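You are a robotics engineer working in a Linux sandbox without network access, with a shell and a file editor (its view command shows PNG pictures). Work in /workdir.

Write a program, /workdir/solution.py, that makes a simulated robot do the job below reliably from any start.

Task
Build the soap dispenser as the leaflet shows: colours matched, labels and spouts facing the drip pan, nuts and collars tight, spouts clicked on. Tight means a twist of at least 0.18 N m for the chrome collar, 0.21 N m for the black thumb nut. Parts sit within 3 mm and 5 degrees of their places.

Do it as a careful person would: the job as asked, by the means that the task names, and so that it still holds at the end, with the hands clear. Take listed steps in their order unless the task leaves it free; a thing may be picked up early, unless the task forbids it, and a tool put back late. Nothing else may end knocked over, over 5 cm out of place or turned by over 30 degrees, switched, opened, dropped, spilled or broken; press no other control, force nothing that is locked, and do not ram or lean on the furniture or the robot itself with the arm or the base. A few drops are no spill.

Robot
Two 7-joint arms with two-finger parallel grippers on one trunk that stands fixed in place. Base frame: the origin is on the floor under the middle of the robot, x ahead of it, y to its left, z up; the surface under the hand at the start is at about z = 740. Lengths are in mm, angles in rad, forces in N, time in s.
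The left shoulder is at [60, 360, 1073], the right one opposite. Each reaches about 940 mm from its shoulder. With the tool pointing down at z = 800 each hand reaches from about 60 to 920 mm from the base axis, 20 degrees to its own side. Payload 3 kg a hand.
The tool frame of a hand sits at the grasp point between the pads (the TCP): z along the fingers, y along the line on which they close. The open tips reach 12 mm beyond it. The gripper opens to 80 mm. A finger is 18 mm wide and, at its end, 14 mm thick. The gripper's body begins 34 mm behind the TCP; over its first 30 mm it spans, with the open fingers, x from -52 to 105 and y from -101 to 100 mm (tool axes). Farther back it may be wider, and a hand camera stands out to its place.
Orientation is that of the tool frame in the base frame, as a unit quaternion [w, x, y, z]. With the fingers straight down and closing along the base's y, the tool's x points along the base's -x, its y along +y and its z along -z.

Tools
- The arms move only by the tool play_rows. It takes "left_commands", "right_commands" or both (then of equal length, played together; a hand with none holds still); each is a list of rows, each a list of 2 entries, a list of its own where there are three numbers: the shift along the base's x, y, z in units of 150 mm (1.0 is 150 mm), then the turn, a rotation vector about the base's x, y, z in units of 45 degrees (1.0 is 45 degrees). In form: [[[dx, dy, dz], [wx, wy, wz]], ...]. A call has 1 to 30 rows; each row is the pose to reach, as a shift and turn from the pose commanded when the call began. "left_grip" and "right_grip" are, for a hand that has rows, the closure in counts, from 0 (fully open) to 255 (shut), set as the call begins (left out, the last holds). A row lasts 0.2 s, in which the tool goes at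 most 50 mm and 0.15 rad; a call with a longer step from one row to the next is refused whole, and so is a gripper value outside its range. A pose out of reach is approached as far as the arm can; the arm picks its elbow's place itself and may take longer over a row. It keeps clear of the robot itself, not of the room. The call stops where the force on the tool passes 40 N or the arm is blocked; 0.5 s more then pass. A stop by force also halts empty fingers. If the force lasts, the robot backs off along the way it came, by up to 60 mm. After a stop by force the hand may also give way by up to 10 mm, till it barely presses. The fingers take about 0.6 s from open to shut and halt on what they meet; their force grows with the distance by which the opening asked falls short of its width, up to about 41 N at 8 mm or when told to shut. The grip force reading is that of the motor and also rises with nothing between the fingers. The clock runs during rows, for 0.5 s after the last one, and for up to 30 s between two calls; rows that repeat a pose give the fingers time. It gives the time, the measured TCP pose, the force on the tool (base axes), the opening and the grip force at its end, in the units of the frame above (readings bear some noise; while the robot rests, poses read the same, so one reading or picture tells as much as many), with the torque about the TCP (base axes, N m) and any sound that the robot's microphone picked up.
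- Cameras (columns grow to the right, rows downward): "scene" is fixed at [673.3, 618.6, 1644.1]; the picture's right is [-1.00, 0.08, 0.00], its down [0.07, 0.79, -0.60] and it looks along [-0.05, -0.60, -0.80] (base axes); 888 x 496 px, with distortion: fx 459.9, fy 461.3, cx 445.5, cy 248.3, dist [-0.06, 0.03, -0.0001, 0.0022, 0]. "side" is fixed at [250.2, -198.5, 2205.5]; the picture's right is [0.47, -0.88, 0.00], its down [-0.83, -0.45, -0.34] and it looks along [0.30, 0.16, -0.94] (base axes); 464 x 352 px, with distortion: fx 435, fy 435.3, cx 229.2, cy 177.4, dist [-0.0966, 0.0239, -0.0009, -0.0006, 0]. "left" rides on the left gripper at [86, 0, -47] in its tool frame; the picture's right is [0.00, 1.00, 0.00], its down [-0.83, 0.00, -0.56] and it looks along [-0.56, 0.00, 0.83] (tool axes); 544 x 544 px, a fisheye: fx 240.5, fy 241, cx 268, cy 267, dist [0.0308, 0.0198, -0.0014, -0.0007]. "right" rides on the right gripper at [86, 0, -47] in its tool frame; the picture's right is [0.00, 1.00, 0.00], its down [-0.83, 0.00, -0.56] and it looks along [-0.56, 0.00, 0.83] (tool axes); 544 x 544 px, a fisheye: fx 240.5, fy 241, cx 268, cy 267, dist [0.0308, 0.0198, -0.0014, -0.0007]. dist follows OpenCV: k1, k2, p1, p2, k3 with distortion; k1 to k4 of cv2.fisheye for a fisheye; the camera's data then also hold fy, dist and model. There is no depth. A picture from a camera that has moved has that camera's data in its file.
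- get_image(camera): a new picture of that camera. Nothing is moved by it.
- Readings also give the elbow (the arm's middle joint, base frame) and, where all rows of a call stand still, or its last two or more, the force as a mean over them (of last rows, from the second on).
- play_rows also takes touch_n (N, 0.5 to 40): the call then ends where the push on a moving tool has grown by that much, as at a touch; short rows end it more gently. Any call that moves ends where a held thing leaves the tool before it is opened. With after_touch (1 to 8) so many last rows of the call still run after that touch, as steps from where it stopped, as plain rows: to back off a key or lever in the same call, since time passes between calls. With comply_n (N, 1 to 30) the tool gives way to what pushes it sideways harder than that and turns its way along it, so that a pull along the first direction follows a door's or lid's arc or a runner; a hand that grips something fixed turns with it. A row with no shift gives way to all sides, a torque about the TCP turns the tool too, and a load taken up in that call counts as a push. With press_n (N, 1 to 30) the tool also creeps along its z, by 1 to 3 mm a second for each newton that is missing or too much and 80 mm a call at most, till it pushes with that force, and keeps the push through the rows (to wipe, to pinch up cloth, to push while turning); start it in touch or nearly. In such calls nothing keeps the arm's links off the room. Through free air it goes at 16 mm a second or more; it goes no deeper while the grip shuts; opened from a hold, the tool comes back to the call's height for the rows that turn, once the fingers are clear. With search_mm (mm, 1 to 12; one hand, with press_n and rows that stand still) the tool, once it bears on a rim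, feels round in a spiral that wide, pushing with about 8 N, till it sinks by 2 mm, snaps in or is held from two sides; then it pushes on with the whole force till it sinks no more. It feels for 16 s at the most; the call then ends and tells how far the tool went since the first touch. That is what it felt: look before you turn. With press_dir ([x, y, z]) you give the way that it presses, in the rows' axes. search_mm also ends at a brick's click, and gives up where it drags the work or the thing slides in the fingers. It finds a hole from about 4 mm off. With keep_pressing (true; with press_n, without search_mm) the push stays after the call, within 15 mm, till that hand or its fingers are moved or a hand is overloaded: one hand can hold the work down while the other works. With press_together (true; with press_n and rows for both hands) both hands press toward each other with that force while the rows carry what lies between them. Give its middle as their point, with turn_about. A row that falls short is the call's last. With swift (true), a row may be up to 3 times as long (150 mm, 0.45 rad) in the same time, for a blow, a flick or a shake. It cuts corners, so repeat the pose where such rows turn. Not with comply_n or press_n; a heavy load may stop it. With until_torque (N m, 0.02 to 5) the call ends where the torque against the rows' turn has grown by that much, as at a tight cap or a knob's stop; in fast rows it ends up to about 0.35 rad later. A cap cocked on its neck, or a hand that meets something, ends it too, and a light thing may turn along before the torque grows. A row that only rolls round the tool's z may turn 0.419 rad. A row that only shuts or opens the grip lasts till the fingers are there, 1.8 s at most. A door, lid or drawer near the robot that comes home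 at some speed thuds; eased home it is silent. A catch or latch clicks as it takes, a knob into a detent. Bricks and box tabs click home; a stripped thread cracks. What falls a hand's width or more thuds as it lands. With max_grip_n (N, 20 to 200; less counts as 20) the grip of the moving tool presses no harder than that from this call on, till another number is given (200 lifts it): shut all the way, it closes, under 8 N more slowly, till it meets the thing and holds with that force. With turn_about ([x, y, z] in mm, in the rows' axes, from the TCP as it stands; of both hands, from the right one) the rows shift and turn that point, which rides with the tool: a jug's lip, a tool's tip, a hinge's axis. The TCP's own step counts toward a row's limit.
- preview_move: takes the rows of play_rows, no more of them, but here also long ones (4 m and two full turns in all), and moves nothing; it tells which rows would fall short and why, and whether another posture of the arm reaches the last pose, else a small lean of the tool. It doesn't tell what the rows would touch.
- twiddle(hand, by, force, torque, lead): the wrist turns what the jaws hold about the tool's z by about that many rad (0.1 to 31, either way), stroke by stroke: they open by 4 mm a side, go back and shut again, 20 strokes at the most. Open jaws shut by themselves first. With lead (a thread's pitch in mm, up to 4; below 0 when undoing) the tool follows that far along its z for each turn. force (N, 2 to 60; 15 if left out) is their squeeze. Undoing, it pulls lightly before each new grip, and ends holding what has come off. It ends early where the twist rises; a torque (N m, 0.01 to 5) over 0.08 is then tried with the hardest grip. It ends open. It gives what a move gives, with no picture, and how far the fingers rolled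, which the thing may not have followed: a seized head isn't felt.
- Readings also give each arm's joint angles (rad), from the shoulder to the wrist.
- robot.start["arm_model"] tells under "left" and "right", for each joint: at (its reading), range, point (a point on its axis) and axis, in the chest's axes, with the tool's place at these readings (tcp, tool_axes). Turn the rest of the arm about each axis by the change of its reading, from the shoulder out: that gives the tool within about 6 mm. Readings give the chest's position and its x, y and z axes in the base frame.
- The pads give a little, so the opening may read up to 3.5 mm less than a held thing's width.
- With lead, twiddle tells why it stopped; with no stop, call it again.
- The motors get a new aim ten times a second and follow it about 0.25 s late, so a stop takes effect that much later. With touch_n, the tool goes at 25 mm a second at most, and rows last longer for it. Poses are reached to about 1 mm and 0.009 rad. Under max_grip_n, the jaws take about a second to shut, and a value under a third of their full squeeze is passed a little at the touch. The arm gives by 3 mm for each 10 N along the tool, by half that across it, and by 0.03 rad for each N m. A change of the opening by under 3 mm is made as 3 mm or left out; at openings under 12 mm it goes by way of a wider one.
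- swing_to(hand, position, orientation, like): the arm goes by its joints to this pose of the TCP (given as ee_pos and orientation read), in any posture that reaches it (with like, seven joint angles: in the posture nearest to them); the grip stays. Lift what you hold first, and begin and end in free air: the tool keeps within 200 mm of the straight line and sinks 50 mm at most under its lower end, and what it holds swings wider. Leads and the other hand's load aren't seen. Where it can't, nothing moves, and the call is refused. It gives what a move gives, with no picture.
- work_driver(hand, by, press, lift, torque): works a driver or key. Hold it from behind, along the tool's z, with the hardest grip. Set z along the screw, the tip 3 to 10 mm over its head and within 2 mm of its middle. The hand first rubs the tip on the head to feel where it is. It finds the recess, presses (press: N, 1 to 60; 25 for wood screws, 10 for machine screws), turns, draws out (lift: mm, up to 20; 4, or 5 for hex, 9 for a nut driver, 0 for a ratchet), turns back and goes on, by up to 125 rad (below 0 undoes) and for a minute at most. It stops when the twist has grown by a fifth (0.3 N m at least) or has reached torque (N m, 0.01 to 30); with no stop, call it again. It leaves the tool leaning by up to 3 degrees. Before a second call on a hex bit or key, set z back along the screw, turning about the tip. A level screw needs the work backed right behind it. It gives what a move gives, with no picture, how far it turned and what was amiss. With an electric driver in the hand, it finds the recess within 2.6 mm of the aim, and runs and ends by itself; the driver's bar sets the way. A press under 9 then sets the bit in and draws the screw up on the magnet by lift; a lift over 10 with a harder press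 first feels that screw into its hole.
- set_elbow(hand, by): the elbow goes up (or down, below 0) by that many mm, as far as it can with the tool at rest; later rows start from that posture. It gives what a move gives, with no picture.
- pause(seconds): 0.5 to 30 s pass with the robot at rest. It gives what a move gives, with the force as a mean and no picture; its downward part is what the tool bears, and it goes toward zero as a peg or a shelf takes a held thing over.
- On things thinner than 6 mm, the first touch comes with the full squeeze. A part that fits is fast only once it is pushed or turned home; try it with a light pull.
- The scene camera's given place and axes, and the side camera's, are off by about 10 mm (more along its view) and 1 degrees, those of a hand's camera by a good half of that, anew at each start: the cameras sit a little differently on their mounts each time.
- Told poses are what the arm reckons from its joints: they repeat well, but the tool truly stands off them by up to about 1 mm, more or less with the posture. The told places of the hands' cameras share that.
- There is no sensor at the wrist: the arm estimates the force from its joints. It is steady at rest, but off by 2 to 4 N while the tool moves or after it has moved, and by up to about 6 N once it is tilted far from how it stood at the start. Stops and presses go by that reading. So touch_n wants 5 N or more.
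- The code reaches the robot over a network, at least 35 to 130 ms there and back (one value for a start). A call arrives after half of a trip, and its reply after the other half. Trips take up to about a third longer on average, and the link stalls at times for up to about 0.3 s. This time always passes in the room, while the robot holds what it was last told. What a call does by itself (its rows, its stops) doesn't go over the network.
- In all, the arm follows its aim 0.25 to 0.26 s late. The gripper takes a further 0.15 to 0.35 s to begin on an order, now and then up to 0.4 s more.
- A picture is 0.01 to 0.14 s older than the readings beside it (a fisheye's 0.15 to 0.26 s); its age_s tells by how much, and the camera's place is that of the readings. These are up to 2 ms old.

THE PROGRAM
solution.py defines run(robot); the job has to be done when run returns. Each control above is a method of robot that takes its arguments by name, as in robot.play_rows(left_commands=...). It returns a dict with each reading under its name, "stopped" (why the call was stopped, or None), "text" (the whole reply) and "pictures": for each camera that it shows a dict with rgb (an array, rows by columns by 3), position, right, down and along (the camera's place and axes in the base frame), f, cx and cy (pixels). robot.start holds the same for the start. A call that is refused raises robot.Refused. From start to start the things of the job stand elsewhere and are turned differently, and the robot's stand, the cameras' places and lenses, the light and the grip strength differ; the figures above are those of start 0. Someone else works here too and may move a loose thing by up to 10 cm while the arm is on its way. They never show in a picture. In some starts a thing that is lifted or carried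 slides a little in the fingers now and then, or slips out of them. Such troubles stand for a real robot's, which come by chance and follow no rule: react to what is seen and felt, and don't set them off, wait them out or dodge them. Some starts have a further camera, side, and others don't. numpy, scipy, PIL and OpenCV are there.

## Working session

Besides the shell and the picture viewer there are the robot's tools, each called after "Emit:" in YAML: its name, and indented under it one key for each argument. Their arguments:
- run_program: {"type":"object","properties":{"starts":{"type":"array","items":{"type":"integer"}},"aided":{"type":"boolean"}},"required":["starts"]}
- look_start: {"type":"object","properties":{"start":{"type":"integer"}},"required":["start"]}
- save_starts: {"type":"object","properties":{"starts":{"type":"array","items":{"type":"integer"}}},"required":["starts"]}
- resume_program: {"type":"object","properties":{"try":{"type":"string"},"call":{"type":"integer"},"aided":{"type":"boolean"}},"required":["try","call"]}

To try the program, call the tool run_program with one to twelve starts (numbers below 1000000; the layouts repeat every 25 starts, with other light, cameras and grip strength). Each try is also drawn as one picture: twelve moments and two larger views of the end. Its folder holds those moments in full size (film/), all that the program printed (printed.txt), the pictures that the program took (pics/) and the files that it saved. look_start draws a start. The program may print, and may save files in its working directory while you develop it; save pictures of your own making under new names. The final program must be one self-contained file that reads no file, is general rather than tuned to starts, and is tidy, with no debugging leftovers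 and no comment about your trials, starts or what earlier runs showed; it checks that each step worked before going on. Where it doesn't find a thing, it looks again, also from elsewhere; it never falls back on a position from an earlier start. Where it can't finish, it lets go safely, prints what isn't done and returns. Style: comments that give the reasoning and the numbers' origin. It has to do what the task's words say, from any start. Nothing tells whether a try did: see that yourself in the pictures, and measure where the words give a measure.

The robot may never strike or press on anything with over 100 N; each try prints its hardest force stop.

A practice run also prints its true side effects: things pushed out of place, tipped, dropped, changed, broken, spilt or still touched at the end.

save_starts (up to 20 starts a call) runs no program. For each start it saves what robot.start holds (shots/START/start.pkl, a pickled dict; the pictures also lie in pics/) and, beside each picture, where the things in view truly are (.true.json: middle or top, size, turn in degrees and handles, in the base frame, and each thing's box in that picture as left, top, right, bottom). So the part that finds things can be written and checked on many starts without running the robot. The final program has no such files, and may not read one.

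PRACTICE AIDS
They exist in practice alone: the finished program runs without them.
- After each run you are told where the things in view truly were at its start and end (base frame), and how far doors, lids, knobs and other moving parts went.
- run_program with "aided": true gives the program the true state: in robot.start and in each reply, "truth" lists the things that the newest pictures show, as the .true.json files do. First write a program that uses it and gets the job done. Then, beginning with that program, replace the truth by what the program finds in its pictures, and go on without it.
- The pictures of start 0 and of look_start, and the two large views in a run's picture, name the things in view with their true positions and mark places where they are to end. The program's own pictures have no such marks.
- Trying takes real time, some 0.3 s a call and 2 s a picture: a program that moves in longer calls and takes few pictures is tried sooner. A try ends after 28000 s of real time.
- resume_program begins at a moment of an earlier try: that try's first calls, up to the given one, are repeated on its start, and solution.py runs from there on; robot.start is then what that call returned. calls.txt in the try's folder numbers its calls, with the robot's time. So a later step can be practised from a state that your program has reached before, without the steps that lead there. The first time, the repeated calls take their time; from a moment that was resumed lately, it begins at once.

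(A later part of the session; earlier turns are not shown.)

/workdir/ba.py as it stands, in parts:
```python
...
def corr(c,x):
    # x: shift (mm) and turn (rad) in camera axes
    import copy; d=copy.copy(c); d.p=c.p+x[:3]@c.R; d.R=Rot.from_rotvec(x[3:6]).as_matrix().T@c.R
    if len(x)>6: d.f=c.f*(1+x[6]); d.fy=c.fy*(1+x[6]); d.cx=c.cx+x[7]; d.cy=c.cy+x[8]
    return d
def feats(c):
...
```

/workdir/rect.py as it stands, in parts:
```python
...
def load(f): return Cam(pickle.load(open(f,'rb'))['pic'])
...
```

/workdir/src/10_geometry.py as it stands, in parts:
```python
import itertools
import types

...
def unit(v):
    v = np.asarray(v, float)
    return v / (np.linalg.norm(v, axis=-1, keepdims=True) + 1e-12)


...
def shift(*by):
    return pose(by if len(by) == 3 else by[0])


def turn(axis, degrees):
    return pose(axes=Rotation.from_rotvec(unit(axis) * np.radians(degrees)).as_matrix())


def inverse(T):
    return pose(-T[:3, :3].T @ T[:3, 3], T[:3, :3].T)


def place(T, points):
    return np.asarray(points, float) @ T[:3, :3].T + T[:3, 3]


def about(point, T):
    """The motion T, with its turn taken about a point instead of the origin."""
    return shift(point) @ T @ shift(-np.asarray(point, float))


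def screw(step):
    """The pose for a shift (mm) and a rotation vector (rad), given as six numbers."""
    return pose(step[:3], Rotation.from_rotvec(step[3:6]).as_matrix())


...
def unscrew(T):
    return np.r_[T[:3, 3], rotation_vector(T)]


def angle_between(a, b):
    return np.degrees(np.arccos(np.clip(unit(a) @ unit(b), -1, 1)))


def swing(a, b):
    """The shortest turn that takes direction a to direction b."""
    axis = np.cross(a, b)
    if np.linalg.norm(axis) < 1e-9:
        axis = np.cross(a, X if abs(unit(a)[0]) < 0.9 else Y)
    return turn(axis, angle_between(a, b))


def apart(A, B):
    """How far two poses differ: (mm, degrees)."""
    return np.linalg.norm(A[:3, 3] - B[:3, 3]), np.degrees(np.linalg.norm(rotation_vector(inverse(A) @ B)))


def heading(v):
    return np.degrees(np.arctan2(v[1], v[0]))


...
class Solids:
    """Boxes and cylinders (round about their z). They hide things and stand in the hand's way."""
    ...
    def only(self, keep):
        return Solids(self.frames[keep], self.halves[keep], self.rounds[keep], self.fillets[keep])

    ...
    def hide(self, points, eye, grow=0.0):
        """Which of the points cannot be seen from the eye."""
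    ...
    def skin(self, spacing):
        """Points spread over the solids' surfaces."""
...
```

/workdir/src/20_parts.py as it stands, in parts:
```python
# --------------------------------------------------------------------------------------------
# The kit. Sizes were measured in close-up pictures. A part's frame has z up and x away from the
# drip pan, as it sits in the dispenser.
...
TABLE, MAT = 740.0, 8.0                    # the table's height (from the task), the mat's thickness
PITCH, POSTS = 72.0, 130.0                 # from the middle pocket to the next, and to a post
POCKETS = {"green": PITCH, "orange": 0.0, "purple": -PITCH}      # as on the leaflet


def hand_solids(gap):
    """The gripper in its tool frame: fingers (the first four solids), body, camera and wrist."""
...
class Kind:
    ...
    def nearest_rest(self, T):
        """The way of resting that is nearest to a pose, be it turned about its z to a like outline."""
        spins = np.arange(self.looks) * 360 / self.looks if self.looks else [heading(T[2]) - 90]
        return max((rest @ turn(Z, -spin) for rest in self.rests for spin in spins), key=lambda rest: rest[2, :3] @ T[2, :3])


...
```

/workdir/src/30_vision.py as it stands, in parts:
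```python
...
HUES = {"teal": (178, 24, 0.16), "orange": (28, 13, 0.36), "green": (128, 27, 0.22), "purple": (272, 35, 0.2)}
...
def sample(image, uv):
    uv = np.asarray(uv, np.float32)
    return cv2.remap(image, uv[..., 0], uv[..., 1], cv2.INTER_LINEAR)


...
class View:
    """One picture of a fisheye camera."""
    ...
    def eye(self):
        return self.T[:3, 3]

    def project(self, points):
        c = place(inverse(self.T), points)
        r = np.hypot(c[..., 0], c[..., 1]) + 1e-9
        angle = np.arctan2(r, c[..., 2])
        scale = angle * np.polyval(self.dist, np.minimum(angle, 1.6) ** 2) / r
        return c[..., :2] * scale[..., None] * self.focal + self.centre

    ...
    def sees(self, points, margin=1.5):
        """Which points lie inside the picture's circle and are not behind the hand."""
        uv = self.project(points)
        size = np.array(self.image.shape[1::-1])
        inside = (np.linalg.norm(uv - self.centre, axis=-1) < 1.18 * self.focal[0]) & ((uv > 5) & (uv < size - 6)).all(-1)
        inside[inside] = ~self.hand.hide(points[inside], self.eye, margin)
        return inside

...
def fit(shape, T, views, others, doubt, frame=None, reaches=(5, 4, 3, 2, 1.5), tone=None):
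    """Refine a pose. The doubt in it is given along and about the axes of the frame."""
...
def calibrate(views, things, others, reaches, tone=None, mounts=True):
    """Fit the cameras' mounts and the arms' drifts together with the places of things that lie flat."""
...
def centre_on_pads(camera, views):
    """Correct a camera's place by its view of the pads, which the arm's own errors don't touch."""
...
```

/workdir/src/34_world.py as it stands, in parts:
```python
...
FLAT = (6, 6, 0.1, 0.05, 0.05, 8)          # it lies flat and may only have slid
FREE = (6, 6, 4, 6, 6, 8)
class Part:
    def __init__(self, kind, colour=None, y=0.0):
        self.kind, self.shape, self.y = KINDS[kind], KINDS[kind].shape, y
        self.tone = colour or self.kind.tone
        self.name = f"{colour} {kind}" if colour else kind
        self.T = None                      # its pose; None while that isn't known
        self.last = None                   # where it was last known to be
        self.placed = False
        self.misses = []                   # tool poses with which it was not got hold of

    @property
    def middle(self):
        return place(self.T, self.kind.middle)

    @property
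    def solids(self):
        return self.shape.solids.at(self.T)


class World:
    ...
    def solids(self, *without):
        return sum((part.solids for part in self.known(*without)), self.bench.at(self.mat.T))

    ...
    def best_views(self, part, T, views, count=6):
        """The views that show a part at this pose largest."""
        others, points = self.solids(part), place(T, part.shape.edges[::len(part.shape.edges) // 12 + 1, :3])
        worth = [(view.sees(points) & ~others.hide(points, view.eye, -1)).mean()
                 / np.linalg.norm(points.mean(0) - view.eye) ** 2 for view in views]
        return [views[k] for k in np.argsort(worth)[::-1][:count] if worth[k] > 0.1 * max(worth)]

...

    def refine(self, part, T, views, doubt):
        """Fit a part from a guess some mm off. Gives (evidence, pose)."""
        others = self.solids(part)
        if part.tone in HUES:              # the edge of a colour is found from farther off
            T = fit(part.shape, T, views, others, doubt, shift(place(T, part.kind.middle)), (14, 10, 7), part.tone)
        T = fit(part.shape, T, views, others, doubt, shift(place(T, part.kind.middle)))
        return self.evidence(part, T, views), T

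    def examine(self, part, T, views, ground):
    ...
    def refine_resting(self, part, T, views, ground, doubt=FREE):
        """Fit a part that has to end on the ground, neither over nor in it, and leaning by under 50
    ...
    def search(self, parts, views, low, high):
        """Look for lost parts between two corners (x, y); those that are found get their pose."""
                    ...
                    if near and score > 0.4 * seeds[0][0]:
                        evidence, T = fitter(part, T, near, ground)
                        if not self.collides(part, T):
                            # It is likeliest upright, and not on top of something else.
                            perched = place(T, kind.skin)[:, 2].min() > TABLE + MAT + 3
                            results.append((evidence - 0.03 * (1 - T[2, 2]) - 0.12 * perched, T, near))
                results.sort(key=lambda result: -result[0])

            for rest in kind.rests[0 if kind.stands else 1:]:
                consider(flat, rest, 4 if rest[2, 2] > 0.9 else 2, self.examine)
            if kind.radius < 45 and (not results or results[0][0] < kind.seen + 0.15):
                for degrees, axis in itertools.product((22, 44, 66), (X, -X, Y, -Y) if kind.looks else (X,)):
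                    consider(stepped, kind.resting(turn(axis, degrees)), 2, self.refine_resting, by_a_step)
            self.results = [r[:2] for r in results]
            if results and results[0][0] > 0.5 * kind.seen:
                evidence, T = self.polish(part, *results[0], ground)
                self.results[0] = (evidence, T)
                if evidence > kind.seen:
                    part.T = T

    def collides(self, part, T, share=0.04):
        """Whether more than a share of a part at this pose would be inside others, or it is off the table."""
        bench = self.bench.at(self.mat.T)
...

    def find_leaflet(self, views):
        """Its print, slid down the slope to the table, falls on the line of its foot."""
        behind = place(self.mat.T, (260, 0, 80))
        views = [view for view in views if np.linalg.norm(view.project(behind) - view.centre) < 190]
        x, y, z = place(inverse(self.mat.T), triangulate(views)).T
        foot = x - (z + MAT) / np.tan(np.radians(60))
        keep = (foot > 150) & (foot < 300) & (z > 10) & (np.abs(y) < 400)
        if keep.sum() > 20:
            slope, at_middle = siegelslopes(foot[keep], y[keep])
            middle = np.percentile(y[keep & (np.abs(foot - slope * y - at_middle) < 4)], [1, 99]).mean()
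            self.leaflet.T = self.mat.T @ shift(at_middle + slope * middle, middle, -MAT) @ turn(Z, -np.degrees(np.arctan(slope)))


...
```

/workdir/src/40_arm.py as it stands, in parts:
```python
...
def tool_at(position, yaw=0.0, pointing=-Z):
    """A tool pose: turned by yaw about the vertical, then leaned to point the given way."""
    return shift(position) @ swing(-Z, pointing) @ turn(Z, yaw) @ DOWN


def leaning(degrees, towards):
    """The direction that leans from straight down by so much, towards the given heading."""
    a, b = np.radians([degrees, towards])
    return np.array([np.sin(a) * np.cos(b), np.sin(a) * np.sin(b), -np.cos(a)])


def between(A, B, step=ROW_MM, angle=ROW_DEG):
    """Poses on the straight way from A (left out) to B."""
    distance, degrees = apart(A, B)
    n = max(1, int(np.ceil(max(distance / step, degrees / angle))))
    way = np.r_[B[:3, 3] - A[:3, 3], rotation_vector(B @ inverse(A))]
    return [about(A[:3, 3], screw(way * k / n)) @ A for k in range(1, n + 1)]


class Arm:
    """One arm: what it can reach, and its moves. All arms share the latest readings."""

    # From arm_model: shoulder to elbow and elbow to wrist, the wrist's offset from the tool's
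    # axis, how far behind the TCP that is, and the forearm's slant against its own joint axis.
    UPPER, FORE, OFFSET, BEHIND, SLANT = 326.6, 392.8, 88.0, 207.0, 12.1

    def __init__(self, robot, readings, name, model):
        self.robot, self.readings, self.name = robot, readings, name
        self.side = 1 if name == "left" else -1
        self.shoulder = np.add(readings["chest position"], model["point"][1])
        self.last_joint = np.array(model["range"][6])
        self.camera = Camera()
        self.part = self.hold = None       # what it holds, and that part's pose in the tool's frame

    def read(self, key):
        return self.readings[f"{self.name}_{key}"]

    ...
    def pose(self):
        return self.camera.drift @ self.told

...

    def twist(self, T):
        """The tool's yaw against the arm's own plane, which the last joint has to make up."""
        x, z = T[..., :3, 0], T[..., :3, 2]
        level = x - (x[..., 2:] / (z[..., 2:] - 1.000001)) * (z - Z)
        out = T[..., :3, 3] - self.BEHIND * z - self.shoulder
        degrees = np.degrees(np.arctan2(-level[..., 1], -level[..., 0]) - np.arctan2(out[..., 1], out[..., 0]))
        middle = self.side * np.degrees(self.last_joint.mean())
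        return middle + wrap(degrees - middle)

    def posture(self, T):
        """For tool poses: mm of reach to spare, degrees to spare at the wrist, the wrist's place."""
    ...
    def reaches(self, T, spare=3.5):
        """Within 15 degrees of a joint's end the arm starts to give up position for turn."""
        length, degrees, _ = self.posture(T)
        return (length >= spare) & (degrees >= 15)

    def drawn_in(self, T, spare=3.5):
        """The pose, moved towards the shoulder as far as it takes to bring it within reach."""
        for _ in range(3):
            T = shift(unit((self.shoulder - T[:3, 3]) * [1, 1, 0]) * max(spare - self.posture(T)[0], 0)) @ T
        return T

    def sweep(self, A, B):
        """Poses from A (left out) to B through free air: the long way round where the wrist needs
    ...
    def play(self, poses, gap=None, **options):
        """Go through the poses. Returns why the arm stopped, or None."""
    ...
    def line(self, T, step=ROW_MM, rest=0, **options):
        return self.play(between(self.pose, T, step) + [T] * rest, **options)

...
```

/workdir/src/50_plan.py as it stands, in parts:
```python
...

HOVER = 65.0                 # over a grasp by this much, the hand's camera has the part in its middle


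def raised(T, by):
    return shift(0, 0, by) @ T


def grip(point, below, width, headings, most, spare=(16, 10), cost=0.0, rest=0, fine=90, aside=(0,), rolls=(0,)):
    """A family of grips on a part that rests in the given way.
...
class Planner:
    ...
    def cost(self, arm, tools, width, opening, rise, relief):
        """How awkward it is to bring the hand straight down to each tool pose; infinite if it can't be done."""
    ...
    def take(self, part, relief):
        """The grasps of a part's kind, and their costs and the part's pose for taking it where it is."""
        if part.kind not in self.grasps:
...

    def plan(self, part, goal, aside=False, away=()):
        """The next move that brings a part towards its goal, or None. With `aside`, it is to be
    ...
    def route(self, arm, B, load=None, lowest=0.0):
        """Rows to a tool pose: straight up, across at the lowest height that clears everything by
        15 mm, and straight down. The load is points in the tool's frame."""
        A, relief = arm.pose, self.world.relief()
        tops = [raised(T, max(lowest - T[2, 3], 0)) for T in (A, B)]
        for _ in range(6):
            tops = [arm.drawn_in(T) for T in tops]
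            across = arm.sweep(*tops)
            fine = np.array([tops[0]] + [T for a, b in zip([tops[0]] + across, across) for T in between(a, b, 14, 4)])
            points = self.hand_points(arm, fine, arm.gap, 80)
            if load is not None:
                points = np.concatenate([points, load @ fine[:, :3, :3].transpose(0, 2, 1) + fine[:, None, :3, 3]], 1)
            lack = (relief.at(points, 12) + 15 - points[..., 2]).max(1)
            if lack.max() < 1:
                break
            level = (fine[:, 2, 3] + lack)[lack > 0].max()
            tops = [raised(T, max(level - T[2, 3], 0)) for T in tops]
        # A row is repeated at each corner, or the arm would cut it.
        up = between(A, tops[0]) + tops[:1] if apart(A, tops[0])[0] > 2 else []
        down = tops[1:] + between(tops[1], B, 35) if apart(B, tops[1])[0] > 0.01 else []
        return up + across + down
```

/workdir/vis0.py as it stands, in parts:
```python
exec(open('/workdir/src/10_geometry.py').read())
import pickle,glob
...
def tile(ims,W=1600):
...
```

View /workdir/v/a.png

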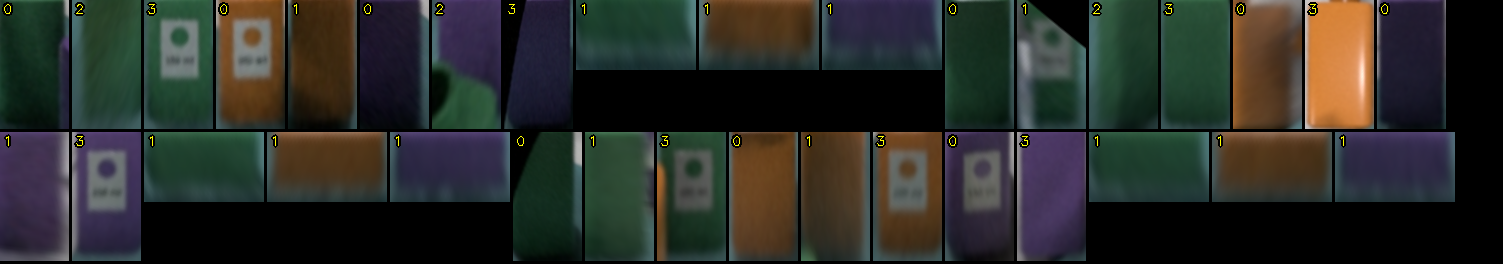

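```bash
cd /workdir && sed -n 278,290p runs/012_start0/solution.py; python - <<'EOF'
import re
def sub(f,a,b):
    s=open(f).read(); assert s.count(a)==1,(f,a,s.count(a)); open(f,'w').write(s.replace(a,b))
sub('src/10_geometry.py','import itertools\n','import copy\nimport itertools\n')
sub('src/30_vision.py','''    @property
    def T(self):
        return self.camera.drift @ self.told @ self.camera.mount
''','''    def moved(self, tool):
        """The same camera with its open hand at another pose, to tell what it would see there."""
        view = copy.copy(self)
        view.told, view.hand = tool @ self.camera.nominal, hand_solids(80).only(slice(0, 5)).at(tool)
        return view

    @property
    def T(self):
        return self.camera.drift @ self.told @ self.camera.mount
''')
sub('src/34_world.py','''        self.placed = False
        self.misses = []                   # tool poses with which it was not got hold of
''','''        self.host = self.on_host = None    # the part that it goes on, and its place in that one's frame
        self.placed = False
        self.inspected = False             # whether it was seen from close by, from several sides
        self.misses = []                   # tool poses with which it was not got hold of
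        self.faces = None                  # while a flask's label isn't found: what was seen of each face

    def lose(self):
        self.last, self.T = self.last if self.T is None else self.T, None
        self.placed, self.inspected, self.misses = False, False, []

    @property
    def seat(self):
        return (self.host.T if self.host.placed else self.host.seat) @ self.on_host

    @property
    def upright(self):
        return self.T[2, 2] > np.cos(np.radians(4))
''')
sub('src/34_world.py','''    def refine(self, part, T, views, doubt):
        """Fit a part from a guess some mm off. Gives (evidence, pose)."""
        others = self.solids(part)
        if part.tone in HUES:              # the edge of a colour is found from farther off
            T = fit(part.shape, T, views, others, doubt, shift(place(T, part.kind.middle)), (14, 10, 7), part.tone)
        T = fit(part.shape, T, views, others, doubt, shift(place(T, part.kind.middle)))
        return self.evidence(part, T, views), T
''','''    def refine(self, part, T, views, doubt, reaches=(5, 4, 3, 2, 1.5), axes=np.eye(3)):
        """Fit a part from a guess some mm off. Gives (evidence, pose)."""
        others = self.solids(part)
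        if part.tone in HUES and doubt[0] > 3:                   # the edge of a colour is found from farther off
            T = fit(part.shape, T, views, others, doubt, pose(place(T, part.kind.middle), axes), (14, 10, 7), part.tone)
        T = fit(part.shape, T, views, others, doubt, pose(place(T, part.kind.middle), axes), reaches)
        return self.evidence(part, T, views), T

    def move(self, part, T):
        """Note that a part has moved, with all that sits on it."""
        for other in self.known():
            if other.placed and other.host is part:
                self.move(other, T @ inverse(part.T) @ other.T)
        part.T = T

    def label_shares(self, flask, views):
        """For each face of a flask: how much of the label's place was seen in its colour, and at all."""
        shares, others = np.zeros((4, 2)), self.solids(flask)
        for k, view in itertools.product(range(4), views):
            face = flask.T @ turn(Z, 90 * k)
            points = place(face, LABEL)
            sight = view.eye - points.mean(0)
            square_on = -face[:3, 0] @ unit(sight)
            if square_on > 0.25:
                weight = (view.sees(points) & ~others.hide(points, view.eye, 3)) * square_on * 200 ** 2 / (sight @ sight)
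                shares[k] += np.mean(weight * sample(view.tones[flask.tone], view.project(points)[None])[0] / 255), weight.mean()
        return shares

    def find_label(self, flask, views):
        """Turn a flask's pose to put the label at its -x, once that is seen or three faces are seen bare."""
        flask.faces += self.label_shares(flask, views)
        coloured, weight = flask.faces.T
        # A label shows under a sixth of the flask's colour; a bare face, even with glare, over a quarter.
        share = np.where(weight > 0.08, coloured / (weight + 1e-9), 0.23)
        if share.min() < 0.2 or (share > 0.26).sum() == 3:
            flask.T, flask.faces = flask.T @ turn(Z, 90 * share.argmin()), None
''')
sub('src/34_world.py','''            for rest in kind.rests[0 if kind.stands else 1:]:
''','''            if part.last is not None and (near := self.best_views(part, part.last, views)):
                evidence, T = self.refine_resting(part, part.last, near, ground)
                results += [] if self.collides(part, T) else [(evidence, T, near)]
            for rest in kind.rests[0 if kind.stands else 1:]:
''')
sub('src/34_world.py','''                if evidence > kind.seen:
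                    part.T = T
''','''                if evidence > kind.seen:
                    part.T = T
                    if part in self.flasks:
                        part.faces = np.zeros((4, 2))
''')
sub('src/34_world.py','''    def find_leaflet(self, views):''','''    def find_mat(self, views):
        """Roughly, as the place where a teal rectangle of its size fits best. Gives how well, up to 1."""
        cells = np.stack(np.meshgrid(np.arange(350, 1250, 5.0), np.arange(-950, 950, 5.0), [TABLE + MAT], indexing="ij"), -1)[:, :, 0]
        teal, total = np.zeros((2, *cells.shape[:2]), np.float32)
        for view in views:
            weight = view.sees(cells.reshape(-1, 3), 4).reshape(total.shape) * (400 / np.linalg.norm(cells - view.eye, axis=-1)) ** 4
            teal, total = teal + weight * sample(view.tones["teal"], view.project(cells)) / 255, total + weight
        teal, best = (teal / (total + 0.003)).astype(np.float32), 0
        patch = np.stack(np.meshgrid(*[np.arange(-460, 461, 5.0)] * 2, [-1], indexing="ij"), -1).reshape(-1, 3)
        for yaw in range(-15, 16, 3):
            distance = self.mat.shape.solids.at(turn(Z, yaw)).distance(patch).reshape(185, 185)
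            # Teal counts most just inside the rim, and against it just outside.
            pattern = np.where(distance < 0, 1 + 2 * (distance > -25), -3 * (distance < 25))
            score = cv2.filter2D(teal, -1, (pattern / pattern[distance < 0].sum()).astype(np.float32), borderType=cv2.BORDER_CONSTANT)
            if score.max() > best:
                best, self.mat.T = score.max(), shift(cells.reshape(-1, 3)[score.argmax()]) @ turn(Z, yaw)
        return best

    def find_leaflet(self, views):''')
sub('src/20_parts.py','''      # as on the leaflet
''','''      # as on the leaflet
LABEL = np.array([(-24.5, y, z) for y in np.linspace(-10, 10, 7) for z in np.linspace(38, 71, 9)])      # on a flask
''')
sub('src/40_arm.py','''        self.part = self.hold = None       # what it holds, and that part's pose in the tool's frame
''','''        self.view = None                   # its camera's latest picture
        self.part = self.hold = None       # what it holds, and that part's pose in the tool's frame
        self.width = 0.0                   # of that part, between the pads
''')
sub('src/40_arm.py','''    def twist(self, T):''','''    @property
    def holding(self):
        """The opening may read 3.5 mm under a held thing's width; empty jaws shut to 0."""
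        return max(self.width - 4.5, 0.8) < self.gap < self.width + 2.5

    def twist(self, T):''')
sub('src/50_plan.py','''        down = tops[1:] + between(tops[1], B, 35) if apart(B, tops[1])[0] > 0.01 else []
''','''        down = tops[1:] + between(tops[1], B, DESCENT) if apart(B, tops[1])[0] > 0.01 else []
''')
sub('src/50_plan.py','''has the part in its middle
''','''has the part in its middle
DESCENT = 20.0               # mm a row: in the 0.25 s that a stop takes, the arm's give then adds under 50 N
''')
EOF
cat > src/55_scout.py <<'EOF'


# --------------------------------------------------------------------------------------------
# Getting about, and looking for things.
# --------------------------------------------------------------------------------------------

HIGH = TABLE + 160           # an empty hand travels with its tips over a flask, wherever that is put
CLOSE_UP = (9, 7, 5, 4, 3, 2, 1.5)         # reaches for fit(), in pixels, when the camera is near


class Trouble(Exception):
    """A step did not go as it should. The message tells what was seen or felt."""


class Scout:
    """Moves the hands through free air, and keeps the world up to date with their cameras."""

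    # For the left hand, from the mat's middle: x, y, height, yaw, lean and its heading. The right
    # hand does the same mirrored. Together they see each spot of the table from several sides.
    SURVEY = ((-75, 130, 212, 0, 0, 0), (-35, 70, 202, -10, 22, 0), (-65, 400, 222, 20, 0, 0),
              (-15, 330, 222, 70, 12, 90), (5, 330, 227, -90, 0, 0), (-75, 130, 187, -90, 25, -90),
              (-65, 220, 197, -140, 22, 90), (15, 190, 237, -180, 0, 0))

    def __init__(self, robot):
        self.robot, self.readings, self.world = robot, dict(robot.start), World()
        self.arms = [Arm(robot, self.readings, name, robot.start["arm_model"][name]) for name in ("left", "right")]
        self.planner = Planner(self.world, self.arms)
        self.surveys = 0

    def travel(self, arm, T, gap=None, rest=0):
        if self.world.mat.T is None:
            rows = arm.sweep(arm.pose, T)
        elif arm.part:
            rows = self.planner.route(arm, T, place(arm.hold, arm.part.kind.skin[::len(arm.part.kind.skin) // 200 + 1]))
        else:
            rows = self.planner.route(arm, T, lowest=HIGH)
        stopped = arm.play(rows + [T] * rest, gap)
        if arm.part and not arm.holding:
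            raise Trouble("it slipped out of the fingers")
        if apart(arm.pose, T)[0] > 5:
            raise Trouble(f"the {arm.name} hand did not get there ({stopped})")

    def park(self, arm):
        """Beside the robot, out of the other arm's way and clear of the table."""
        T = tool_at((470, arm.side * 430, 1020))
        if max(apart(arm.pose, T)) > 5:
            self.travel(arm, T)

    def look(self, arm, T=None, gap=None):
        """A picture from where the hand is, or from a pose. A picture is up to 0.26 s old, so the
        hand rests for two rows first."""
        if T is not None:
            self.park(self.arms[arm is self.arms[0]])
            self.travel(arm, T, gap, rest=2)
        arm.view = View(self.robot.get_image(camera=arm.name)["pictures"][arm.name], arm.camera, arm.told, arm.gap)
        return arm.view

    def survey(self):
        """Pictures of the whole table; each time from somewhat other places."""
        views, (dx, dy, spin) = [], ((0, 0, 0), (-40, -60, 25), (25, 50, -25))[self.surveys % 3]
        self.surveys += 1
        for arm in self.arms:
            for x, y, z, yaw, lean, towards in self.SURVEY:
                T = tool_at(place(self.world.mat.T, (x + dx, arm.side * (y + dy), z)), arm.side * (yaw + spin), leaning(lean, arm.side * towards))
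                T = arm.drawn_in(T, 12)
                if arm.reaches(T) and not arm.part:
                    views.append(self.look(arm, T, 80))
        return views

    def search_table(self, views):
        x, y, _ = self.world.mat.T[:3, 3]
        self.world.search([part for part in self.world.parts if part.T is None and part is not self.world.leaflet
                           and all(part is not arm.part for arm in self.arms)], views, (x - 203, y - 570), (x + 262, y + 570))
        self.find_labels(views)

    def find_labels(self, views):
        for flask in self.world.flasks:
            if flask.T is not None and flask.faces is not None:
                self.world.find_label(flask, views)

    def begin(self):
        """Find the mat, learn from it how the cameras sit, and find the kit."""
        world, views = self.world, []
        for arm in self.arms:
            self.park(arm)
        for x, y, z in ((470, 430, 1020), (560, 250, 1080), (560, 560, 1080)):
            views += [self.look(arm, tool_at((x, arm.side * y, z))) for arm in self.arms]
            if world.find_mat(views) > 0.25:
                break
            world.mat.T = None
        else:
            raise Trouble("the mat is not to be seen")
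        views, mat, base, bar = self.survey(), world.mat, world.base, world.bar
        calibrate(views, [mat], lambda thing: Solids(), (30, 20, 12, 8, 5, 4), "teal")
        calibrate(views, [mat], lambda thing: Solids(), (5, 4, 3, 3, 2))
        # The kit comes with the base in the mat's middle and with the bar, the tiles and the pumps
        # in their holders. That is tried first; what isn't seen there is searched for like the rest.
        base.T, bar.T = mat.T @ shift(35, 0, 12), mat.T @ shift(123, 0, 12)
        others = lambda thing: world.solids(thing)
        calibrate(views, [mat, base, bar], others, (5, 4, 4, 3, 3, 2.5, 2, 2))
        for arm in self.arms:
            centre_on_pads(arm.camera, views)
        calibrate(views, [mat, base, bar], others, (4, 3, 2.5, 2, 2), mounts=False)
        world.find_leaflet(views)
        holders = [(tile, mat.T @ shift(-120, y, 0)) for tile in world.tiles for y in (205, 275, 345)]
        holders += [(pump, mat.T @ shift(110, y, 94)) for pump, y in zip(world.pumps, (-230, -285, -340))]
        for part, T in [(base, base.T), (bar, bar.T)] + holders:
            if part.T is None or part in (base, bar):
                evidence, T = world.refine(part, T, world.best_views(part, T, views), FLAT)
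                part.T = T if evidence > part.kind.seen else None
        self.search_table(views)

    def look_round(self, points, count, heights, normals=None, without=None):
        """Pictures of the points from different sides, with the TCP at any of the heights."""
        world, centre, choices = self.world, points.mean(0), []
        others, relief = world.solids(without), world.relief()
        for arm in self.arms:
            tools = np.array([arm.drawn_in(tool_at((*centre[:2], z), yaw) @ shift(back, 0, 0), 10)
                              for yaw in range(0, 360, 30) for z in heights for back in (0, 45)])
            room = np.isfinite(self.planner.cost(arm, raised(tools, -15), 70, 90, 15, relief))
            for T in tools[room & (arm.part is None)]:
                view = arm.view.moved(T)
                sight = view.eye - points
                square_on = 1 if normals is None else np.maximum((unit(sight) * normals).sum(1) - 0.25, 0)
                worth = (view.sees(points) & ~others.hide(points, view.eye, 2)) * square_on / (sight ** 2).sum(1)
                choices.append([worth, unit(view.eye - centre), arm, T])
        chosen, need = [], np.ones(len(points))
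        while choices and len(chosen) < count:
            # What has been seen matters less from then on, and a change of arms takes time.
            best = max(choices, key=lambda c: c[0] @ need * (1 if any(c[2] is d[2] for d in chosen) else 0.7))
            chosen.append(best)
            need[best[0] > 0] *= 0.5
            choices = [c for c in choices if angle_between(c[1], best[1]) > 28 and c[0].any()]
        chosen.sort(key=lambda c: (c[2] is not chosen[0][2], c[2].twist(c[3])))
        return [self.look(arm, T, 80) for _, _, arm, T in chosen]

    def review(self, point):
        """Look at all that is within reach of a drop or of someone's 10 cm from a point. What is
        no longer where it was is searched for there, with all else that is missing."""
        world = self.world
        spots = np.array([(point[0] + x, point[1] + y, 0) for x in range(-120, 121, 40) for y in range(-120, 121, 40)], float)
        spots[:, 2] = world.relief().at(spots) + 8
        views = self.look_round(spots[spots[:, 2] > TABLE], 5, (HIGH, HIGH + 45))
        for part in world.known(world.leaflet):
            if np.linalg.norm((part.middle - point)[:2]) < 120 + part.kind.radius and (not part.placed or part is world.base):
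                evidence, T = world.refine(part, part.T, world.best_views(part, part.T, views) or views, FLAT)
                if evidence > 0.8 * part.kind.seen:
                    world.move(part, T)
                else:
                    part.lose()
        world.search([part for part in world.parts if part.T is None and part.last is not None
                      and all(part is not arm.part for arm in self.arms)], views, point[:2] - 200, point[:2] + 200)
        self.find_labels(views)

    def find(self, part):
        """Look for a lost part: first round the place where it was, then twice over the whole table."""
        if part.T is None and part.last is not None:
            self.review(place(part.last, part.kind.middle))
        for _ in range(2):
            if part.T is None:
                self.search_table(self.survey())
        if part.T is None:
            raise Trouble("it is nowhere to be seen")

    def inspect(self, part):
        """How a part leans or lies is only told well enough from close by."""
        middle, faces = part.middle, part.faces
        top = place(part.T, part.kind.skin)[:, 2].max()
        views = self.look_round(place(part.T, part.shape.edges[::len(part.shape.edges) // 20 + 1, :3]), 3,
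                                top + np.array([45, 80, 120, 160]), without=part)
        part.lose()
        self.world.search([part], views, middle[:2] - 45 - part.kind.radius, middle[:2] + 45 + part.kind.radius)
        if part.T is None:
            raise Trouble("it is not where it was")
        part.inspected = True
        self.find_labels(views)

    def look_for_label(self, flask):
        """Look at the faces that have not been seen well."""
        faces = [flask.T @ turn(Z, 90 * k) for k in np.flatnonzero(flask.faces[:, 1] < 0.15)] or [flask.T]
        points, normals = np.concatenate([place(T, LABEL[::4]) for T in faces]), np.repeat([-T[:3, 0] for T in faces], len(LABEL[::4]), 0)
        self.find_labels(self.look_round(points, min(len(faces), 2), (HIGH - 60, HIGH - 15, HIGH + 30), normals, flask))
EOF
cat > src/60_job.py <<'EOF'


# --------------------------------------------------------------------------------------------
# The job.
# --------------------------------------------------------------------------------------------

TOUCH = 6.0                  # N: over the 4 N by which the force reading errs in a move
SNUG = (1.2, 1.2, 0.3, 0.3, 0.3, 1.5)      # the doubt in a part that sits in its place

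# How far over its place a part can first catch on a rim, in mm.
ENTRY = {"pan": 5, "grid": 10.5, "tile": 10, "flask": 18, "bar": 21, "nut": 5, "pump": 26, "collar": 9, "spout": 11}
# By how much a threaded part sinks till it is tight, the thread's pitch, the TCP's height over the
# tight part (the pads then cover it from first to last), its width, and the twist asked for (N m).
THREADS = {"nut": (6.9, 1.25, 16, 27, 0.21), "collar": (5.5, 2.75, 18, 34, 0.18)}


class Job(Scout):
    def steps(self):
        """Give each part its place. Returns the parts in the leaflet's order."""
        w = self.world
        by_side = lambda parts: sorted(parts, key=lambda part: 0 if part.T is None else -part.T[1, 3])
        steps = [(w.pan, w.base, (-70, 0, 0)), (w.grid, w.pan, (0, 0, 3.8)),
                 *((tile, w.base, (-35, tile.y, 0)) for tile in w.tiles),
                 *((flask, w.base, (0, flask.y, 0)) for flask in w.flasks), (w.bar, w.base, (0, 0, 90.5)),
                 *((nut, w.base, (0, y, 102.4)) for nut, y in zip(by_side(w.nuts), (POSTS, -POSTS))),
                 *((part, flask, (0, 0, z)) for parts, z in ((by_side(w.pumps), 111), (by_side(w.collars), 104.5), (w.spouts, 131))
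                   for part, flask in zip(parts, w.flasks))]
        for part, host, offset in steps:
            part.host, part.on_host = host, shift(offset)
        return [part for part, _, _ in steps]

    def build(self):
        self.begin()
        self.find(self.world.base)
        self.world.base.placed = True
        order = self.steps()
        for k, part in enumerate(order):
            if part in self.world.flasks + self.world.pumps:
                self.make_room(order[k:])
            self.bring(part)
            if part.kind.name in THREADS:
                self.tighten(part)

    # ---- Which move comes next

    def can_take(self, part):
        return np.isfinite(self.planner.take(part, self.world.relief(part))[1]).any()

    def make_room(self, to_come):
        """Set aside now what the hand could no longer get at when its turn comes."""
        known = [part for part in to_come if part.T is not None]
        for k, part in enumerate(known):
            now = [other.T for other in known[:k]]
            for other in known[:k]:
                other.T = other.seat
            shut_in = k > 0 and part.T is not None and not self.can_take(part)
            for other, T in zip(known, now):
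                other.T = T
            if shut_in and self.can_take(part):
                self.bring(part, aside=True, away=[part.middle])

    def next_move(self, part, aside, away):
        """A move for the part; if there is none, the loose part that is in the way is set aside first."""
        move = self.planner.plan(part, part.seat, aside, away)
        if move:
            return move
        loose = [other for other in self.world.known(part, self.world.leaflet) if not other.placed]
        for other in sorted(loose, key=lambda other: other.solids.distance(part.middle[None])[0])[:5]:
            T, other.T = other.T, None
            frees = self.planner.plan(part, part.seat, aside, away)
            other.T = T
            if frees and self.planner.plan(other, other.seat, True, [part.middle]):
                self.bring(other, aside=True, away=[part.middle])
                return None
        raise Trouble("no hand can get at it")

    def bring(self, part, aside=False, away=()):
        """Put a part in its place, or aside, in as many moves as that takes."""
        troubles = 0
        for _ in range(16):
            try:
                self.find(part)
                if not part.upright and not part.inspected:
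                    self.inspect(part)
                if part.faces is not None and not aside:
                    self.look_for_label(part)
                # What leans is set on its foot first, and so is a flask whose label is still hidden.
                by_the_mat = aside or part.faces is not None or (part.kind.stands and not part.upright)
                move = self.next_move(part, by_the_mat, away)
                if move and self.approach(part, move):
                    self.pick(part, move)
                    if move.final:
                        return self.fit_in(part, move)
                    self.set_down(move.arm, move.to)
                    if aside:
                        return None
            except (Trouble, self.robot.Refused) as trouble:
                print(f"{part.name}: {trouble}")
                self.let_go()
                troubles += 1
                if troubles == 6:
                    break
        raise Trouble(f"the {part.name} could not be put in its place")

    # ---- Taking

    def lower(self, arm, T, enough, gap=None):
        """Go straight down towards a pose until a touch. Returns how far over it the hand ends. The
        force reading can err by as much as a touch, so one that comes too early is tried again."""
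        for _ in range(5):
            before = arm.pose[2, 3]
            stopped = arm.play(between(arm.pose, T, 5), gap, touch_n=TOUCH)
            short = arm.pose[2, 3] - T[2, 3]
            if arm.part and not arm.holding:
                raise Trouble("it slipped out of the fingers")
            if not stopped or short <= enough or before - arm.pose[2, 3] < 0.8:
                break
        return short

    def approach(self, part, move):
        """Go over the part and look again. Returns whether the planned move still holds."""
        view = self.look(move.arm, raised(move.start @ move.grasp, HOVER), move.opening)
        evidence, T = self.world.refine(part, part.T, [view], FLAT, CLOSE_UP)
        if evidence < part.kind.seen:
            if part.inspected:             # it was seen a moment ago; from here the fingers may hide it
                return True
            self.review(part.middle)
            part.inspected = part.T is not None and part.upright
            return False
        moved = np.linalg.norm(place(T, part.kind.skin) - place(part.T, part.kind.skin), axis=1).max()
        if part.kind.fold == 0 and part.upright:                 # a round part keeps the turn it was given
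            T = shift(T[:3, 3] - part.T[:3, 3]) @ part.T
        move.start, part.T = T @ inverse(part.T) @ move.start, T
        return moved < 3.5

    def pick(self, part, move):
        arm, tool = move.arm, move.start @ move.grasp
        arm.width, rise = move.width, self.planner.rise(part, part.T, self.world.relief(part)) + 10
        arm.line(raised(tool, HOVER - 8))
        blocked = self.lower(arm, tool, 1.5) > 2.5
        if not blocked:
            arm.grip(0)
        if blocked or not arm.holding:
            gap = arm.gap
            arm.grip(move.opening)
            arm.line(raised(arm.pose, HOVER), DESCENT)
            part.misses.append(tool)
            part.inspected = False
            self.review(part.middle)
            raise Trouble("the hand met something on its way down" if blocked else f"the jaws shut to {gap} mm, not {move.width}")
        # The pads centre the part and square it up; along them it stays as it was seen.
        x, _, z, _, tip, _ = unscrew(inverse(arm.pose) @ tool)
        arm.part, arm.hold, arm.origin = part, screw(np.array([x, 0, z, 0, tip, 0])) @ inverse(move.grasp), move.start
        part.last, part.T, part.placed, part.inspected = part.T, None, False, False
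        arm.line(raised(arm.pose, rise), DESCENT)
        if not arm.holding:
            raise Trouble("it slipped out of the fingers")

    # ---- Putting

    def check_hold(self, arm, view):
        """A part may have slid down or tipped between the pads."""
        part, T = arm.part, arm.pose @ arm.hold
        closing = arm.pose[:3, 1]
        axes = np.transpose([unit(np.cross(closing, Z)), closing, unit(np.cross(np.cross(closing, Z), closing))])
        evidence, seen = self.world.refine(part, T, [view], (0.7, 0.3, 4, 0.3, 5, 0.5), CLOSE_UP, axes)
        moved = np.linalg.norm(place(seen, part.kind.skin) - place(T, part.kind.skin), axis=1).max()
        if moved > 1.5 and evidence > max(self.world.evidence(part, T, [view]) + 0.1, part.kind.seen):
            arm.hold = inverse(arm.pose) @ seen

    def check_hosts(self, part, view, held=None):
        """Measure from here where the part's place is: that also takes out the arm's own errors."""
        world = self.world
        if held is not None:
            part.T = held
        try:
            evidence, T = world.refine(world.base, world.base.T, [view], (3, 3, 0.1, 0.05, 0.05, 1), CLOSE_UP)
            if evidence < 0.6 * world.base.kind.seen:
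                raise Trouble("the base is not where it was")
            world.move(world.base, T)
            if part.host is not world.base:
                evidence, T = world.refine(part.host, part.host.T, [view], (1, 1, 0.1, 0.1, 0.1, 1))
                world.move(part.host, T)
        finally:
            if held is not None:
                part.T = None

    def release(self, arm):
        """Open and rise straight. The part is taken to be where the hand held it."""
        part, T = arm.part, arm.pose @ arm.hold
        arm.grip(min(max(arm.width + 12, 13), 80))
        arm.part, part.T, part.misses = None, T, []
        arm.line(arm.drawn_in(raised(arm.pose, HOVER)), DESCENT, rest=2)

    def set_down(self, arm, T):
        part = arm.part
        rise = self.planner.rise(part, T, self.world.relief()) + 20
        self.check_hold(arm, self.look(arm, raised(T @ inverse(arm.hold), rise)))
        tool = T @ inverse(arm.hold)
        arm.line(raised(tool, rise - 3))
        short = self.lower(arm, raised(tool, -5), 8) - 5
        self.release(arm)
        if abs(short) > 4 or not part.upright:
            # Let go of on its edge or on something else, it has to be looked for.
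            rest = part.kind.nearest_rest(part.T)
            part.T = about(part.middle, swing((part.T @ inverse(rest))[:3, 2], Z)) @ part.T
        part.T = raised(part.T, place(T, part.kind.skin)[:, 2].min() - place(part.T, part.kind.skin)[:, 2].min())

    def insert(self, arm, tool, entry):
        """Lower a part into its place. Where it catches on the rim, tap round the spot."""
        self.lower(arm, raised(tool, entry + 3), 1)
        taps = [(0, 0)] + [(radius, 60 * k + 30 * ring) for ring, radius in enumerate((1.1, 2.2)) for k in range(6)]
        for radius, towards in taps:
            aim = shift(radius * leaning(90, towards)) @ tool
            if radius:
                arm.play([raised(arm.pose, 3), raised(aim, arm.pose[2, 3] + 3 - aim[2, 3])])
            if self.lower(arm, raised(aim, -4), 6) - 4 < 2.2:
                return True
        return False

    def snap(self, arm, tool):
        """Push a spout home. It takes about 12 N, by which the arm gives some 7 mm."""
        arm.line(raised(tool, ENTRY["spout"] + 3), 5)
        for depth in (5, 8, 11):
            arm.play(between(arm.pose, raised(tool, -depth), 3), touch_n=24)
            if "snap" in self.readings["heard"] or arm.pose[2, 3] > tool[2, 3] + 6:
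                break
        snapped = "snap" in self.readings["heard"]
        arm.line(arm.pose)
        return snapped

    def fit_in(self, part, move):
        arm, spin = move.arm, inverse(part.seat) @ move.to
        rise = self.planner.rise(part, part.seat, self.world.relief()) + 18
        for _ in range(3):
            view = self.look(arm, raised(part.seat @ spin @ inverse(arm.hold), rise))
            self.check_hold(arm, view)
            self.check_hosts(part, view, arm.pose @ arm.hold)
            tool = part.seat @ spin @ inverse(arm.hold)
            arm.line(raised(tool, rise - 4))
            if self.snap(arm, tool) if part in self.world.spouts else self.insert(arm, tool, ENTRY[part.kind.name]):
                break
            arm.line(raised(tool, rise), DESCENT)
        else:
            raise Trouble("it does not go in")
        self.release(arm)
        self.verify(part, self.look(arm))

    def verify(self, part, view):
        world, seat = self.world, part.seat
        evidence, T = world.refine(part, seat, [view], SNUG)
        elsewhere, _ = world.refine(part, seat, [view], FREE, CLOSE_UP)
        part.T, part.placed = T, True

    def let_go(self):
        """After trouble: put back what is still held, and note what is not."""
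        for arm in self.arms:
            part = arm.part
            if part and arm.holding:
                try:
                    self.set_down(arm, arm.origin)
                except (Trouble, self.robot.Refused) as trouble:
                    print(f"{part.name}: {trouble}")
            if arm.part:
                self.release(arm)
                part.lose()

    # ---- Screwing

    def tighten(self, part):
        """Turn a nut or a collar, stroke by stroke, until it holds against the fingers."""
        sink, pitch, height, width, wanted = THREADS[part.kind.name]
        aim = lambda: tool_at(place(part.seat, (0, 0, height - sink)))
        arm = max(self.arms, key=lambda arm: arm.posture(aim())[0])
        first = arm.side * np.degrees(arm.last_joint.mean()) + 125
        wound = lambda: aim() @ turn(Z, arm.twist(aim()) - first)
        self.check_hosts(part, self.look(arm, arm.drawn_in(raised(wound(), HOVER - 15)), width + 12))
        tool, turned, arm.width = wound(), 0.0, width
        if self.lower(arm, tool, 1.5) > 2.5:
            raise Trouble(f"the hand cannot get down to the {part.name}")
        roll = lambda a, b, step, **options: arm.play([tool @ turn(Z, d) for d in np.linspace(a, b, int(abs(b - a) / step) + 2)], **options)
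        at = lambda: first - arm.twist(arm.pose)
        held = 0
        while turned < 360 * (sink / pitch + 2.5) and held < 2:
            if at() > 200:
                roll(at(), 0, 23)
            start = at()
            arm.grip(0)
            if not held:
                roll(start, 235, 20, until_torque=0.35)
            roll(at(), at() + 12, 3, until_torque=0.6)
            turned += at() - start
            torque, joint = self.readings[f"{arm.name}_ft_torque"][2], arm.read("joint angles")[6]
            arm.play([tool @ turn(Z, at())], width + 10)
            twist = 0.25 * (torque - arm.read("ft_torque")[2]) + 0.75 * (arm.read("joint angles")[6] - joint) * self.SPRING(arm)
            held = held + 1 if twist > 0.8 * wanted else 0
        arm.line(arm.drawn_in(raised(arm.pose, HOVER - 15)), DESCENT, rest=2)
        part.on_host = raised(part.on_host, -sink)
        self.verify(part, self.look(arm))

    SPRING = staticmethod(lambda arm: 1 / 0.03)


def run(robot):
    cv2.setNumThreads(1)
    job = Job(robot)
    try:
        job.build()
    except (Trouble, robot.Refused) as trouble:
        print(f"Stopped: {trouble}.")
        job.let_go()
    for arm in job.arms:
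        job.park(arm)
    undone = [part.name for part in job.world.parts if not part.placed and part is not job.world.leaflet]
    print("Not done: " + ", ".join(undone) + "." if undone else "The dispenser is built.")
EOF
python -c "
import pickle
s=pickle.load(open('/workdir/shots/0/start.pkl','rb'))
for h in('left','right'): m=s['arm_model'][h]; print(m['range'][6],m['axis'][6],m['at'][6],m['tool_axes'])"
```

```text
def roll(A,h,ang,step=.4,lead=0,hold=0,tag='roll',**kw):
    n=max(1,int(np.ceil(abs(ang)/step))); C=A.cmd[h]; z=C[:3,2]
    rows=[[(z*lead*ang*k/n/2/np.pi/150).tolist(),(z*ang*k/n/(np.pi/4)).tolist()] for k in range(1,n+1)]; rows+=[rows[-1]]*hold
    j0=A.last[h+'_joint angles'][6]
    A.last=A.r.play_rows(**{h+'_commands':rows},**kw)
    A.cmd[h]=C@turn(Z,np.degrees(ang))@shift(0,0,lead*ang/2/np.pi)
    L=A.last; odd=L['stopped'] or 'short' in L['text'] or 'press_n' in kw
    if tag: print(tag,'t',L['t'],'dj %.3f'%(L[h+'_joint angles'][6]-j0),'j',L[h+'_joint angles'][6],L[h+'_ee_pos'],'F',L[h+'_wrist_force'],'Mz',L[h+'_ft_torque'][2],'gap',L[h+'_finger_gap'],str(L['stopped'])[:90],odd_keys(L))
    if odd: A.cmd[h]=A.pose(h)
    return L
def mz(A,h,tag): 
    L=A.last; print(tag,'t',L['t'],'j',L[h+'_joint angles'][6],'F',L[h+'_wrist_force'],'Mz',L[h+'_ft_torque'][2],'gap',L[h+'_finger_gap'],L[h+'_finger_force'],odd_keys(L))
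def odd_keys(L): return [l[:100] for l in L['text'].split('\n') if not l.startswith(('left','right','chest','truth','t:','stopped'))]
[-3.64774, 2.07694] [-0.0002, 0.0, 1.0] 0.06405 [[-1.0, -0.0003, -0.0002], [-0.0003, 1.0, 0.0], [0.0002, 0.0, -1.0]]
[-3.64774, 2.07694] [-0.0007, -0.0006, -1.0] 0.37036 [[-1.0, -0.0013, 0.0007], [-0.0013, 1.0, -0.0006], [-0.0007, -0.0006, -1.0]]
```

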